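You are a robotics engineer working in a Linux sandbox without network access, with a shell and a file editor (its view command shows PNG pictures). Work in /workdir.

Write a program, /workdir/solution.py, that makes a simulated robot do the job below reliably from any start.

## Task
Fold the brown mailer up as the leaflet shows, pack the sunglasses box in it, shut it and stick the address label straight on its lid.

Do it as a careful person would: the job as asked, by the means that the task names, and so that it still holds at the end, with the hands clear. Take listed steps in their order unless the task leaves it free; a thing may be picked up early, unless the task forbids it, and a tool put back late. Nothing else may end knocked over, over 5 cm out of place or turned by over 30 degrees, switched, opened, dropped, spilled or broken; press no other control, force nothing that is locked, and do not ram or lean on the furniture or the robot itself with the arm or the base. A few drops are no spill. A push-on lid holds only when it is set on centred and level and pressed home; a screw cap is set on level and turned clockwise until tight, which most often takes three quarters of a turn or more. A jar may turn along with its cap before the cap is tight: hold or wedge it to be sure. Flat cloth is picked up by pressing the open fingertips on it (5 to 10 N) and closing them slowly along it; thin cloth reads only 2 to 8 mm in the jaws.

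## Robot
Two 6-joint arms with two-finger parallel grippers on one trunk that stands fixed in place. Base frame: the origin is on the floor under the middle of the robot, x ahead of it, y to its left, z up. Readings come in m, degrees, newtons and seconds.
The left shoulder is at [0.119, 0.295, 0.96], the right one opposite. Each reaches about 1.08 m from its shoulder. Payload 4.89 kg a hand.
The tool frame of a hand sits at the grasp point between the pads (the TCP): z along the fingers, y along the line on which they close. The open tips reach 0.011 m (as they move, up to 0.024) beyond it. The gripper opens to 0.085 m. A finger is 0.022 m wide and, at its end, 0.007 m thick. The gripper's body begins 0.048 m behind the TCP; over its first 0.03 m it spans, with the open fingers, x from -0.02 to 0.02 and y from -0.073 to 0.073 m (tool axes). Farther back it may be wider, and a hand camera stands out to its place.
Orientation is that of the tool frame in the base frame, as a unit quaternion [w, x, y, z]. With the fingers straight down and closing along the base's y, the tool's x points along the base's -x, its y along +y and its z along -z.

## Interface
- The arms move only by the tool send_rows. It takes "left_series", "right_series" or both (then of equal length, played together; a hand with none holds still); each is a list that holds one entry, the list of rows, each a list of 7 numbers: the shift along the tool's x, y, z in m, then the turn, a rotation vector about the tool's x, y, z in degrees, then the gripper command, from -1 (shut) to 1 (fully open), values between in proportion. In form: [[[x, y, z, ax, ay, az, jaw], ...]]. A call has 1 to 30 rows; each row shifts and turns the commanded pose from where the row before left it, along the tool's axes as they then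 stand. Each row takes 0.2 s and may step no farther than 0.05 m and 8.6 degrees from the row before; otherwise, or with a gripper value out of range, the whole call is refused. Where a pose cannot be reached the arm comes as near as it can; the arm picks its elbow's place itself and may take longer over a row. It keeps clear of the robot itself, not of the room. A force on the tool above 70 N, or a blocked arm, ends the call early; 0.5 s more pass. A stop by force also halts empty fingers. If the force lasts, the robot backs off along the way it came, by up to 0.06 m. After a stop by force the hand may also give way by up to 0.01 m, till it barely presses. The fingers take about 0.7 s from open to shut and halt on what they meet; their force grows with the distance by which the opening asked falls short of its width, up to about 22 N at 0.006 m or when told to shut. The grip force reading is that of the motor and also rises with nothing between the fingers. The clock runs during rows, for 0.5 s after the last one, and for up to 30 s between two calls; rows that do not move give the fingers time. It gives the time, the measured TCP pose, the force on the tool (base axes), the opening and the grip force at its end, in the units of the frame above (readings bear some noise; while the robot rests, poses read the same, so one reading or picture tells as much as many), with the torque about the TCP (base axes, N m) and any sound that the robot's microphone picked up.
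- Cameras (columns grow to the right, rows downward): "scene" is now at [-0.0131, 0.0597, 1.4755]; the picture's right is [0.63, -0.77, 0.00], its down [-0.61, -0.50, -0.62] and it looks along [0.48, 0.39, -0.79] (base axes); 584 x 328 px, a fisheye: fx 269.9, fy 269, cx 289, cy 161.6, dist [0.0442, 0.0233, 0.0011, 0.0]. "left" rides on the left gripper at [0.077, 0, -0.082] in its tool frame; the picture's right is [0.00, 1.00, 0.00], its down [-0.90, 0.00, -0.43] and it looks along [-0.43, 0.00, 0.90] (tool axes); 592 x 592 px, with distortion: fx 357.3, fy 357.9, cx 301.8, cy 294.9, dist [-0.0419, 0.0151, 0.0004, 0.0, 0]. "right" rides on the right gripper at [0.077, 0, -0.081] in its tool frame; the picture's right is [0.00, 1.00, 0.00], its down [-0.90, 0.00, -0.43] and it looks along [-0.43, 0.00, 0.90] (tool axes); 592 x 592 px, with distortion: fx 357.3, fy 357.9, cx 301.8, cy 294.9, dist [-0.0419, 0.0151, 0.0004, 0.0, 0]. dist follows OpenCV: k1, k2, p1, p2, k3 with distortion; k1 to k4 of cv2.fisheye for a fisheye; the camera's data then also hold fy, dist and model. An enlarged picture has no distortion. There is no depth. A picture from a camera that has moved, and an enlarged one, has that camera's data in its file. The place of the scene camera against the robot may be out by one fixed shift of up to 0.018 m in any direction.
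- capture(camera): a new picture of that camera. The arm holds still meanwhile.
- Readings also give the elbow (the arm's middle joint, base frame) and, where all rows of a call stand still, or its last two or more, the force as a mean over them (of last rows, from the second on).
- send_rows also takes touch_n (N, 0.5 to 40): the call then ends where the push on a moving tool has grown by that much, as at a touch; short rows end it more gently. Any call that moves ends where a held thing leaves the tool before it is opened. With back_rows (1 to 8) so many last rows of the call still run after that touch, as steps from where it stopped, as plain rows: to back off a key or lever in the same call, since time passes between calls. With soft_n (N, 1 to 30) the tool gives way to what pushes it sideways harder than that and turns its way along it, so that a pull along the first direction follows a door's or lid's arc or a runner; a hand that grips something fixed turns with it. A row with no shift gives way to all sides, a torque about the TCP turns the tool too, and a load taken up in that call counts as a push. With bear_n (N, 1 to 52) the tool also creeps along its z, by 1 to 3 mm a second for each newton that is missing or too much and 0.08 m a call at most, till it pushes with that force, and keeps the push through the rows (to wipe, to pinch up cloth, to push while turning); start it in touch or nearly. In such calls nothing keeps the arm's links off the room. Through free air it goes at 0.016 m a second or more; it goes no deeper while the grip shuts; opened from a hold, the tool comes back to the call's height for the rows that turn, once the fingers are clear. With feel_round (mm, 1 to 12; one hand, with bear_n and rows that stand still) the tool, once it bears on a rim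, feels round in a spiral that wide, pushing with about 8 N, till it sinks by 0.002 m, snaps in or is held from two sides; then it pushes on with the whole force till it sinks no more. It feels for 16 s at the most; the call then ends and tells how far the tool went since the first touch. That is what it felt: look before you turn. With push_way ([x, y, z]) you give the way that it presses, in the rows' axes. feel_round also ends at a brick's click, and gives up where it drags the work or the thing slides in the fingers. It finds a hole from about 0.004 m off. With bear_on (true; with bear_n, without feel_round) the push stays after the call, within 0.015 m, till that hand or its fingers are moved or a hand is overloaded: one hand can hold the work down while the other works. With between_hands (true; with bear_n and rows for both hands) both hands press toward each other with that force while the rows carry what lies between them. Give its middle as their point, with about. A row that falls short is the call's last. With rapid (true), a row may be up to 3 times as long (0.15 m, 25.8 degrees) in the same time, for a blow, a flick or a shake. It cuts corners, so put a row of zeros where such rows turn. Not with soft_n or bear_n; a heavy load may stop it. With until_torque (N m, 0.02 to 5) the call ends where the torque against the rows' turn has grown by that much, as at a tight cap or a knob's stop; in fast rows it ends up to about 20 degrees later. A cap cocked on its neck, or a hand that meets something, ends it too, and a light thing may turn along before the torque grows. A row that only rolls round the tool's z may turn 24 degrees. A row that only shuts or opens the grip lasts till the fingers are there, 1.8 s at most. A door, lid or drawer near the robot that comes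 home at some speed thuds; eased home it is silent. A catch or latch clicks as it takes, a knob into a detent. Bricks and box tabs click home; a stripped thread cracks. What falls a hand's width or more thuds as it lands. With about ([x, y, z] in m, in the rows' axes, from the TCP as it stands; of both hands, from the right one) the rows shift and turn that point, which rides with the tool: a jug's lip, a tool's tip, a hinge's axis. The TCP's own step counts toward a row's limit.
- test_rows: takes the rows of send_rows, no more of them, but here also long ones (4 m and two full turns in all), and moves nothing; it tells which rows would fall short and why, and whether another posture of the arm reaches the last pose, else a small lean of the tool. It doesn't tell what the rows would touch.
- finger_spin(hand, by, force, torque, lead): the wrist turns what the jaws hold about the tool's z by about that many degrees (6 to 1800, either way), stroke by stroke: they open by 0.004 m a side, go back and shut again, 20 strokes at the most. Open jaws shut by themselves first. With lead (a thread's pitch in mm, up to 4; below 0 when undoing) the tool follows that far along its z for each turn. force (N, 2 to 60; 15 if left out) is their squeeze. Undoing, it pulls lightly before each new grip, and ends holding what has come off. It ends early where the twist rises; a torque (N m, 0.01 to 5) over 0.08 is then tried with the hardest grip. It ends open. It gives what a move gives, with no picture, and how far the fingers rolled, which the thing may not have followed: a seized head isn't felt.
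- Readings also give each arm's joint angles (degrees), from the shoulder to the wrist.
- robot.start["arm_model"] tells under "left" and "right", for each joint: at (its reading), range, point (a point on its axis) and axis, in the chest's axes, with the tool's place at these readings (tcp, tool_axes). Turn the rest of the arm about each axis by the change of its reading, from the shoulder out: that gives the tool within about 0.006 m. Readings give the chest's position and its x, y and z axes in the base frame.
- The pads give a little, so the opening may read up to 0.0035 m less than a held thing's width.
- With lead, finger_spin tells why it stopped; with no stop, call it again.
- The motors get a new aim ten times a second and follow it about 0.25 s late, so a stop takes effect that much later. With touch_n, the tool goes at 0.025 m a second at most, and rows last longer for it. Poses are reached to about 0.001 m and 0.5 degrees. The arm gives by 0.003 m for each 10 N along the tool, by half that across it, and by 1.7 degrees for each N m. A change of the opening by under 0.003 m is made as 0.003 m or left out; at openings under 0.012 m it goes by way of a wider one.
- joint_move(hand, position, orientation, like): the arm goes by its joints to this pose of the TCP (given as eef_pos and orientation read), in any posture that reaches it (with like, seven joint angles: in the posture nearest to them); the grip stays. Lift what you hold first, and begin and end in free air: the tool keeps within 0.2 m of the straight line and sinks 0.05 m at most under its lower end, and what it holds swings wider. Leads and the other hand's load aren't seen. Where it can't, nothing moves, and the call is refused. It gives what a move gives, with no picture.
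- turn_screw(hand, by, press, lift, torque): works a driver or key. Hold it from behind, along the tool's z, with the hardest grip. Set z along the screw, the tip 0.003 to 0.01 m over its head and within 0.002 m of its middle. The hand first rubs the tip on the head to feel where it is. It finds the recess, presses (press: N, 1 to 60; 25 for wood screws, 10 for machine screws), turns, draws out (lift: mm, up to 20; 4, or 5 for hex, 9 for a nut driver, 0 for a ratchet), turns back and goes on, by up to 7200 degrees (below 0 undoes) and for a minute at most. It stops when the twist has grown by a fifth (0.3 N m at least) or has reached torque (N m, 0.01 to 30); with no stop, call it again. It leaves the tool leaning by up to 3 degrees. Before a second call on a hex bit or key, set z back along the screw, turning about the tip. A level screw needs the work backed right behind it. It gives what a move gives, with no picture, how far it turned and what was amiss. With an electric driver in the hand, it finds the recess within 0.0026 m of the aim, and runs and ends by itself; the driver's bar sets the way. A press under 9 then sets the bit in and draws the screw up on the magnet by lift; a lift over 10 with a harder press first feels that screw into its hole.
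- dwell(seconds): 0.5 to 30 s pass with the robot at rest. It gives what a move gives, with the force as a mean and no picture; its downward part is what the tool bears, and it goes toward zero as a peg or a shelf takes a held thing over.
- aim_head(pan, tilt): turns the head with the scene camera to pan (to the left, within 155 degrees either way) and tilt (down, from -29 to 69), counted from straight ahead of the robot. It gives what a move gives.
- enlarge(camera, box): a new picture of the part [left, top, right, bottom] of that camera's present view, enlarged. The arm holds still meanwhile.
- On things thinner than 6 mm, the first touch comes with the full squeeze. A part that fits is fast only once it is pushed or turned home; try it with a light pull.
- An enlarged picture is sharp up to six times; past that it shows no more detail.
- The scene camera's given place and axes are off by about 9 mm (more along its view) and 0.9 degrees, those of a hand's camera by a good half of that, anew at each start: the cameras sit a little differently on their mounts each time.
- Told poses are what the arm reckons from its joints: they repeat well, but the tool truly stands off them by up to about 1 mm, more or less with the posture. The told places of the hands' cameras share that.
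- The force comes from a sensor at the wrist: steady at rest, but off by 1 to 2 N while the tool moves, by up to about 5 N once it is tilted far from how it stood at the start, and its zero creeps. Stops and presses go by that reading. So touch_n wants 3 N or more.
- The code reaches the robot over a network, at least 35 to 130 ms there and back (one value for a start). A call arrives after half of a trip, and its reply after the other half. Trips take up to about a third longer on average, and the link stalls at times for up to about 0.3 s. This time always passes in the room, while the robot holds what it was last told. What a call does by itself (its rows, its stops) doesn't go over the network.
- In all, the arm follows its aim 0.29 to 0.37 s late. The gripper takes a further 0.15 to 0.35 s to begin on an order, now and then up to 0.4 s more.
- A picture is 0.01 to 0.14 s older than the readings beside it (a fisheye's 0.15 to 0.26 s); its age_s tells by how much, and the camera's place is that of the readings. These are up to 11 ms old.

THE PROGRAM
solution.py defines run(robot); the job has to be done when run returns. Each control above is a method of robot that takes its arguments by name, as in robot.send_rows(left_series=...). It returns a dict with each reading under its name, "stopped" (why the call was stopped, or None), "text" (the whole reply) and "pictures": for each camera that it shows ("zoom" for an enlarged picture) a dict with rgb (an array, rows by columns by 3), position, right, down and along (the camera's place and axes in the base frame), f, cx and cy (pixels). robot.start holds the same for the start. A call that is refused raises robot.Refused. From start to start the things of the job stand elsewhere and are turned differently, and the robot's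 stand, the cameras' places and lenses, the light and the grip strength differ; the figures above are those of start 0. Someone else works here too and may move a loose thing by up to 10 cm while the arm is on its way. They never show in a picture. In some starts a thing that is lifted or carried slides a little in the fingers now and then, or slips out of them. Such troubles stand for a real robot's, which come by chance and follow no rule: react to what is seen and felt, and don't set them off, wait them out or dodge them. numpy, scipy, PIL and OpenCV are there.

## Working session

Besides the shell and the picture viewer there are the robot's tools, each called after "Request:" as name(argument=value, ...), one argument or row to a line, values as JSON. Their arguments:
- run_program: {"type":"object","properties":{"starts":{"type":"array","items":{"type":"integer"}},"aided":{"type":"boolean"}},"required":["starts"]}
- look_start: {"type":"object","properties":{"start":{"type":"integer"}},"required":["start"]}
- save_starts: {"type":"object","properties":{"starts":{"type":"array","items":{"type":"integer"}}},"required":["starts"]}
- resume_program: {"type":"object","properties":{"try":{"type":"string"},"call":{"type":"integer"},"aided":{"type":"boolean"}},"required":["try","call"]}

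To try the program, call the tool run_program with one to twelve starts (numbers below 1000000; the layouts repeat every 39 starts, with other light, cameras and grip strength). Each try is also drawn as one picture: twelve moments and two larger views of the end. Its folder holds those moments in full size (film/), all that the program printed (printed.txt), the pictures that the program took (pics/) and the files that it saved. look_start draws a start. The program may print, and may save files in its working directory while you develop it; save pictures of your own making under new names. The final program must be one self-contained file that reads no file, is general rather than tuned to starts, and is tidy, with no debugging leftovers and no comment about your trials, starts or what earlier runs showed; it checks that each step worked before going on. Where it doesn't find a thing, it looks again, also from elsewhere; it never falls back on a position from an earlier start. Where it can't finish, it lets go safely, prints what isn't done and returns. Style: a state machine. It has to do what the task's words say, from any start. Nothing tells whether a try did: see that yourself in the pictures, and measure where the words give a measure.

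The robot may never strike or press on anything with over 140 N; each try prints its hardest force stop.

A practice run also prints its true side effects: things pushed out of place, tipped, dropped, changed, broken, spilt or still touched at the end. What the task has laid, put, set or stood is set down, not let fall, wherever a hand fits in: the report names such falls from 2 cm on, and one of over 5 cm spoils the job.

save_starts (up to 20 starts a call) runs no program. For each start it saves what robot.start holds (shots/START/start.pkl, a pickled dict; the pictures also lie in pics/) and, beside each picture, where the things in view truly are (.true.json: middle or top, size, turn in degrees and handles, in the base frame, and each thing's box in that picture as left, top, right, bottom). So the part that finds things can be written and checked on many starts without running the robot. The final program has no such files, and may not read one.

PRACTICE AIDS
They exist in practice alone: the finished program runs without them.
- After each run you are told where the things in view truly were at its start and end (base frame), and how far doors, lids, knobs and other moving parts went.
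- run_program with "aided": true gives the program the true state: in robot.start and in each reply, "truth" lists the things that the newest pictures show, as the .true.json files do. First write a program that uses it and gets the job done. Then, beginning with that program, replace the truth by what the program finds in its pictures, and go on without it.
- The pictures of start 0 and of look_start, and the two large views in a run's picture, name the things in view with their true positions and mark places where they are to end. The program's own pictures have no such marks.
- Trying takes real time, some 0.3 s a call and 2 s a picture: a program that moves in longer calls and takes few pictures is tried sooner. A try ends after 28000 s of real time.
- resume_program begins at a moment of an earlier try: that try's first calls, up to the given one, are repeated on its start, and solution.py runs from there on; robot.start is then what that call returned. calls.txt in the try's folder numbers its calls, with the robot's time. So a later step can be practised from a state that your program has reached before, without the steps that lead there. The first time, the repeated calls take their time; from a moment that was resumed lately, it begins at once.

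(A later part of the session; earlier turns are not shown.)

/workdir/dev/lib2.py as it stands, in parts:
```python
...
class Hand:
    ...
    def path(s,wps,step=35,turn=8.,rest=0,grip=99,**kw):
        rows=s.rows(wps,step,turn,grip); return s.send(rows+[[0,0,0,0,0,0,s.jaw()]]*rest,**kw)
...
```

```bash
cd /workdir && md5sum solution.py dev/final_v3.py && wc -l solution.py && ls runs | grep '^090' && ls runs/090_start732464 && grep -nE "open\(|pickle|imwrite|\.save\(|truth|start [0-9]|TODO|debug" solution.py | head
```

```text
aab65449a76c19420282907dc1c10da2  solution.py
aab65449a76c19420282907dc1c10da2  dev/final_v3.py
1910 solution.py
090_start165974
090_start179808
090_start184063
090_start235245
090_start404447
090_start413284
090_start677185
090_start688005
090_start732464
090_start744682
090_start847884
090_start874106
calls.txt
film
film.png
pics
printed.txt
solution.py
```

View /workdir/runs/090_start732464/film.png

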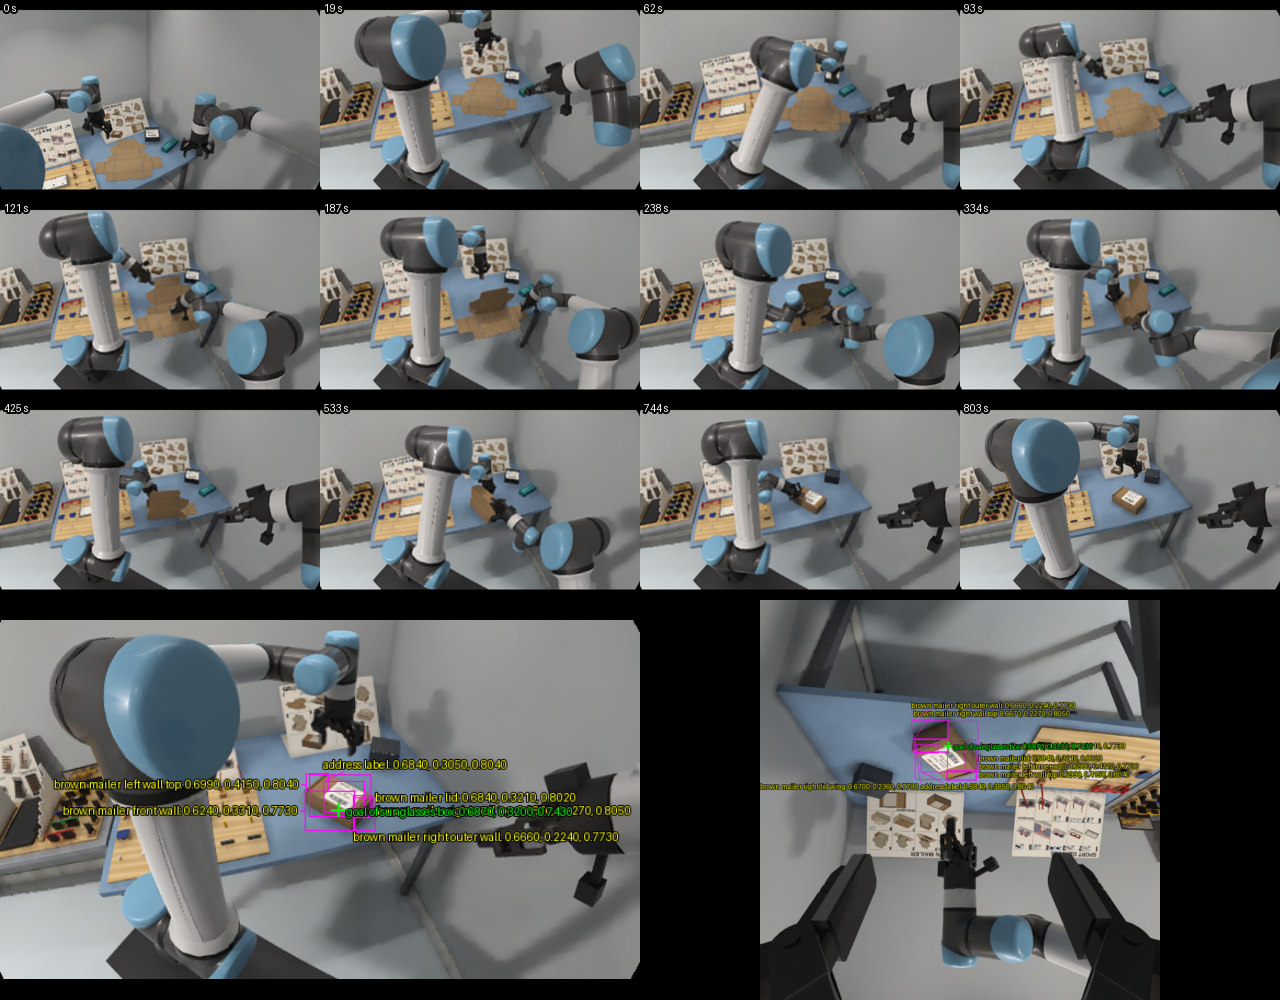

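View /workdir/runs/090_start404447/film.png

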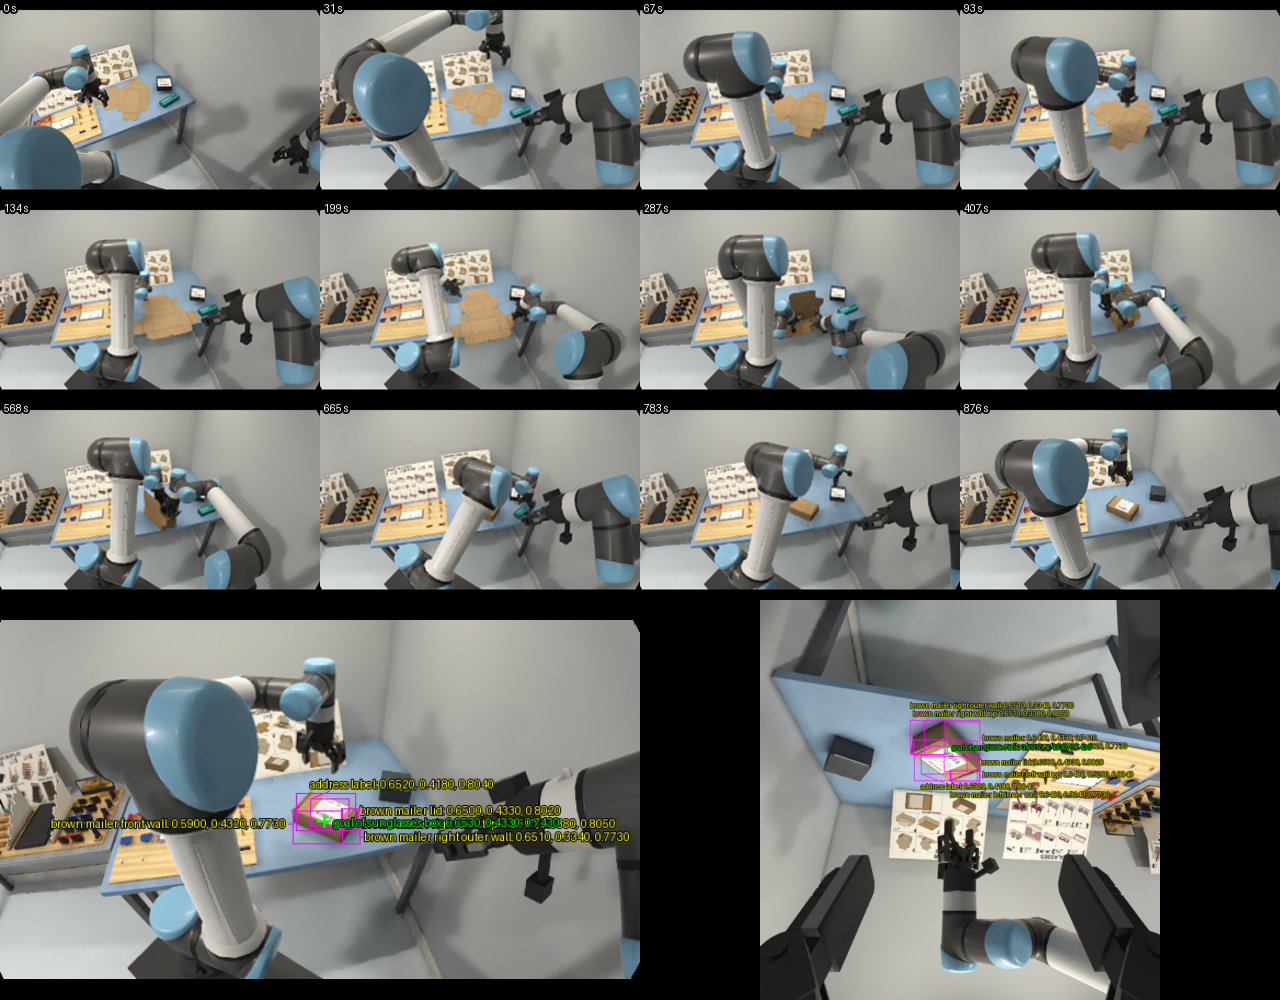

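```bash
cd /workdir && for s in 732464 404447; do echo == $s; cat runs/090_start$s/printed.txt | tail -20; ls runs/090_start$s/pics | grep png | tail -30 | tr '\n' ' '; echo; done
python3 - <<'E'
from PIL import Image, ImageDraw
import glob, os
rows=[]
for s in (732464,404447):
    fs=sorted(glob.glob(f'runs/090_start{s}/pics/*.png'))[-24:]
    rows.append(fs)
W=200
im=Image.new('RGB',(W*8,W*6))
d=ImageDraw.Draw(im)
for r,fs in enumerate(rows):
    for i,f in enumerate(fs):
        p=Image.open(f).convert('RGB'); p.thumbnail((W,W))
        x,y=(i%8)*W,(r*3+i//8)*W
        im.paste(p,(x,y)); d.text((x+2,y+2),os.path.basename(f),fill=(255,255,0))
im.save('dev/check_packed.png')
E
```

```text
== 732464
The label lies 0.2 degrees from straight.
The mailer is folded, packed, shut and labelled.
389_zoom.png 390_zoom.png 394_zoom.png 395_zoom.png 410_zoom.png 411_zoom.png 412_zoom.png 416_zoom.png 417_zoom.png 418_zoom.png 420_zoom.png 421_zoom.png 422_zoom.png 434_zoom.png 435_zoom.png 436_zoom.png 437_zoom.png 438_zoom.png 440_zoom.png 441_zoom.png 442_zoom.png 452_zoom.png 453_zoom.png 454_zoom.png 475_zoom.png 476_zoom.png 477_zoom.png 478_zoom.png 479_zoom.png 480_zoom.png 
== 404447
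The label lies 0.3 degrees from straight.
The mailer is folded, packed, shut and labelled.
459_zoom.png 460_zoom.png 464_zoom.png 465_zoom.png 480_zoom.png 481_zoom.png 482_zoom.png 485_zoom.png 486_zoom.png 487_zoom.png 489_zoom.png 490_zoom.png 491_zoom.png 503_zoom.png 504_zoom.png 505_zoom.png 506_zoom.png 507_zoom.png 509_zoom.png 510_zoom.png 511_zoom.png 521_zoom.png 522_zoom.png 523_zoom.png 544_zoom.png 545_zoom.png 546_zoom.png 547_zoom.png 548_zoom.png 549_zoom.png 
```

View /workdir/dev/check_packed.png

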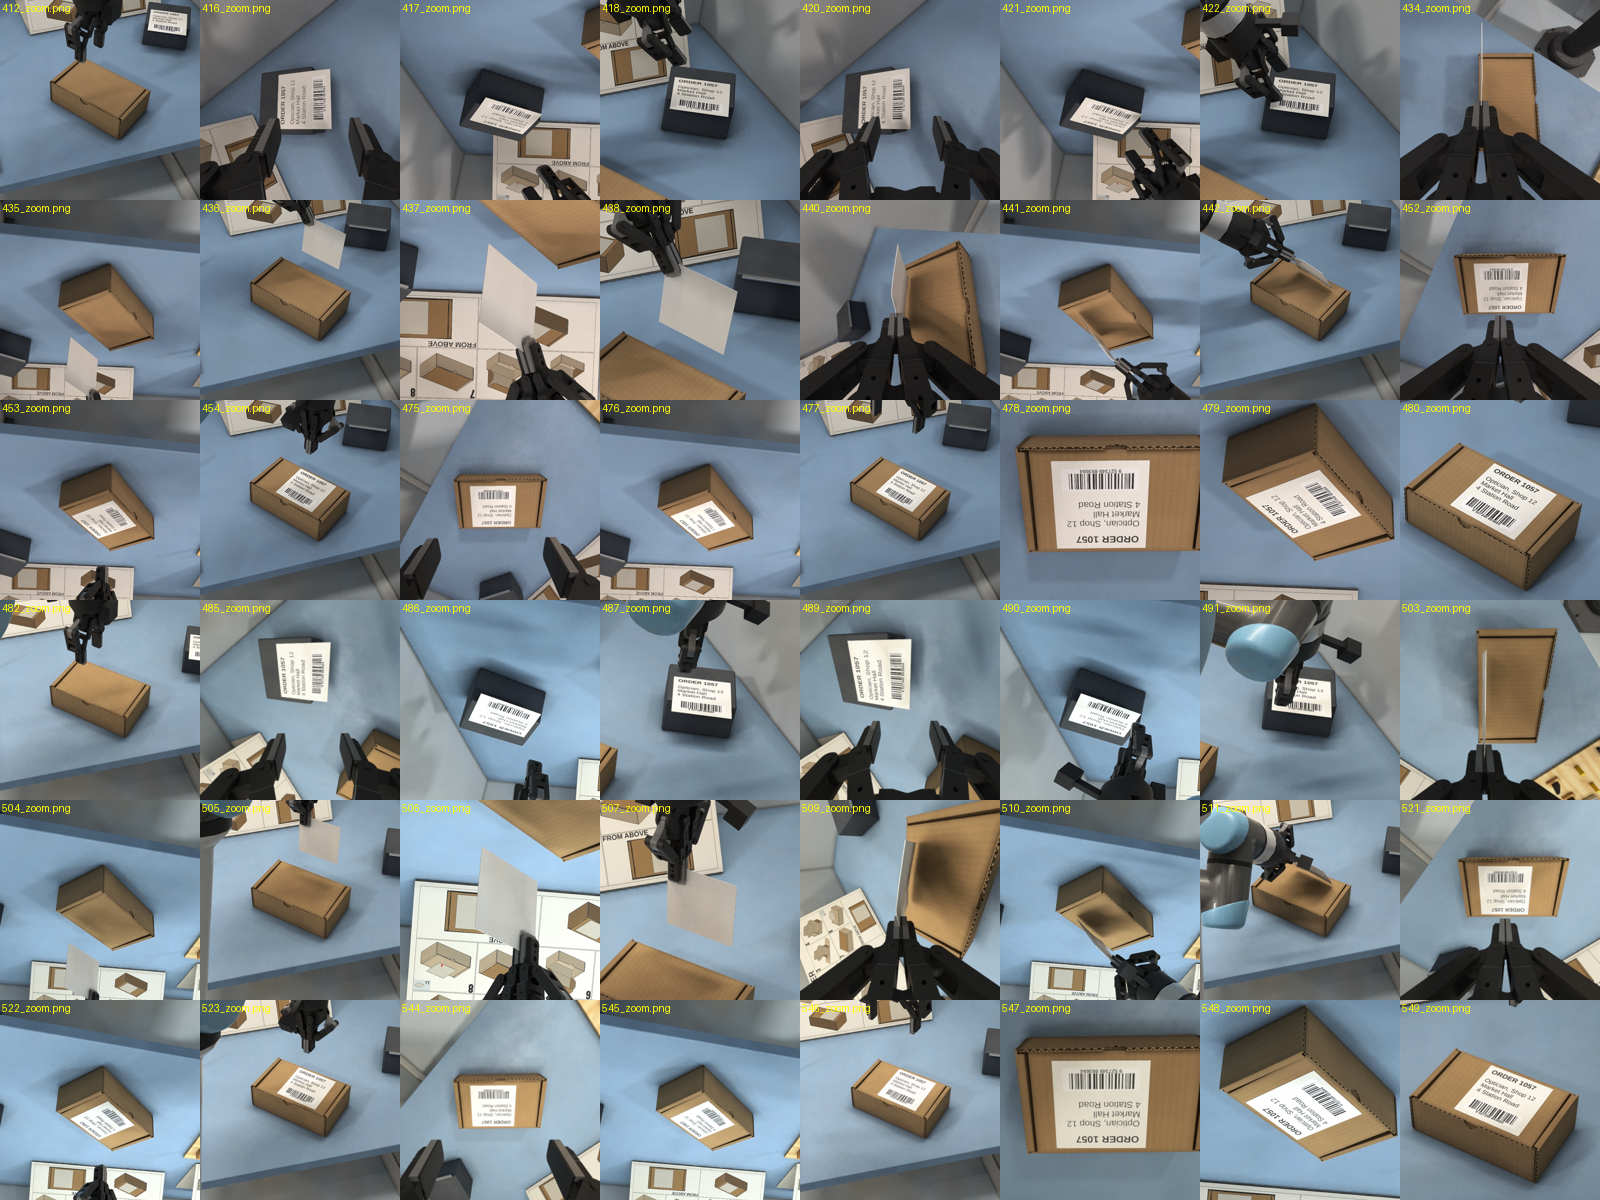

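```bash
cd /workdir && python3 - <<'E'
from PIL import Image, ImageDraw
import glob, os
W=200
im=Image.new('RGB',(W*8,W*6))
d=ImageDraw.Draw(im)
for r,s in enumerate((732464,404447)):
    fs=sorted(glob.glob(f'runs/090_start{s}/pics/*.png'))[-48:-24]
    for i,f in enumerate(fs):
        p=Image.open(f).convert('RGB'); p.thumbnail((W,W))
        x,y=(i%8)*W,(r*3+i//8)*W
        im.paste(p,(x,y)); d.text((x+2,y+2),os.path.basename(f),fill=(255,255,0))
im.save('dev/check_packed2.png')
E
```

```text
(no output)
```

View /workdir/dev/check_packed2.png

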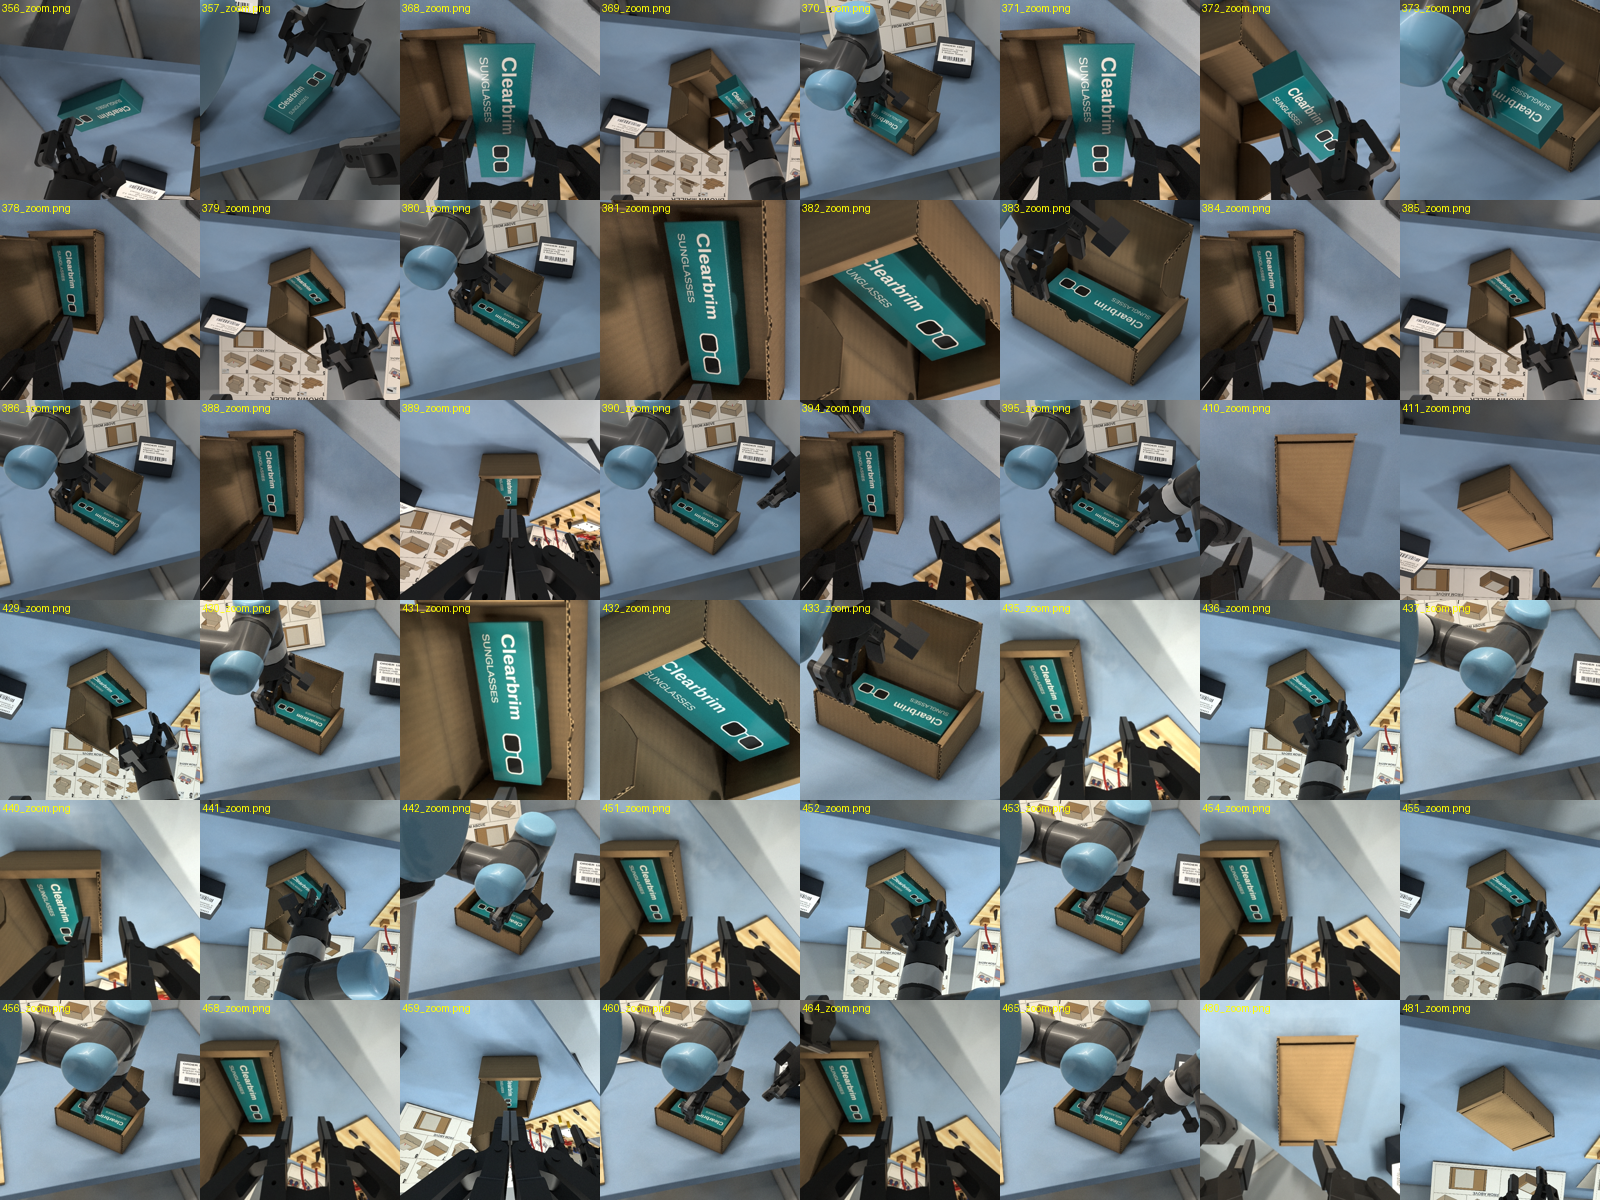

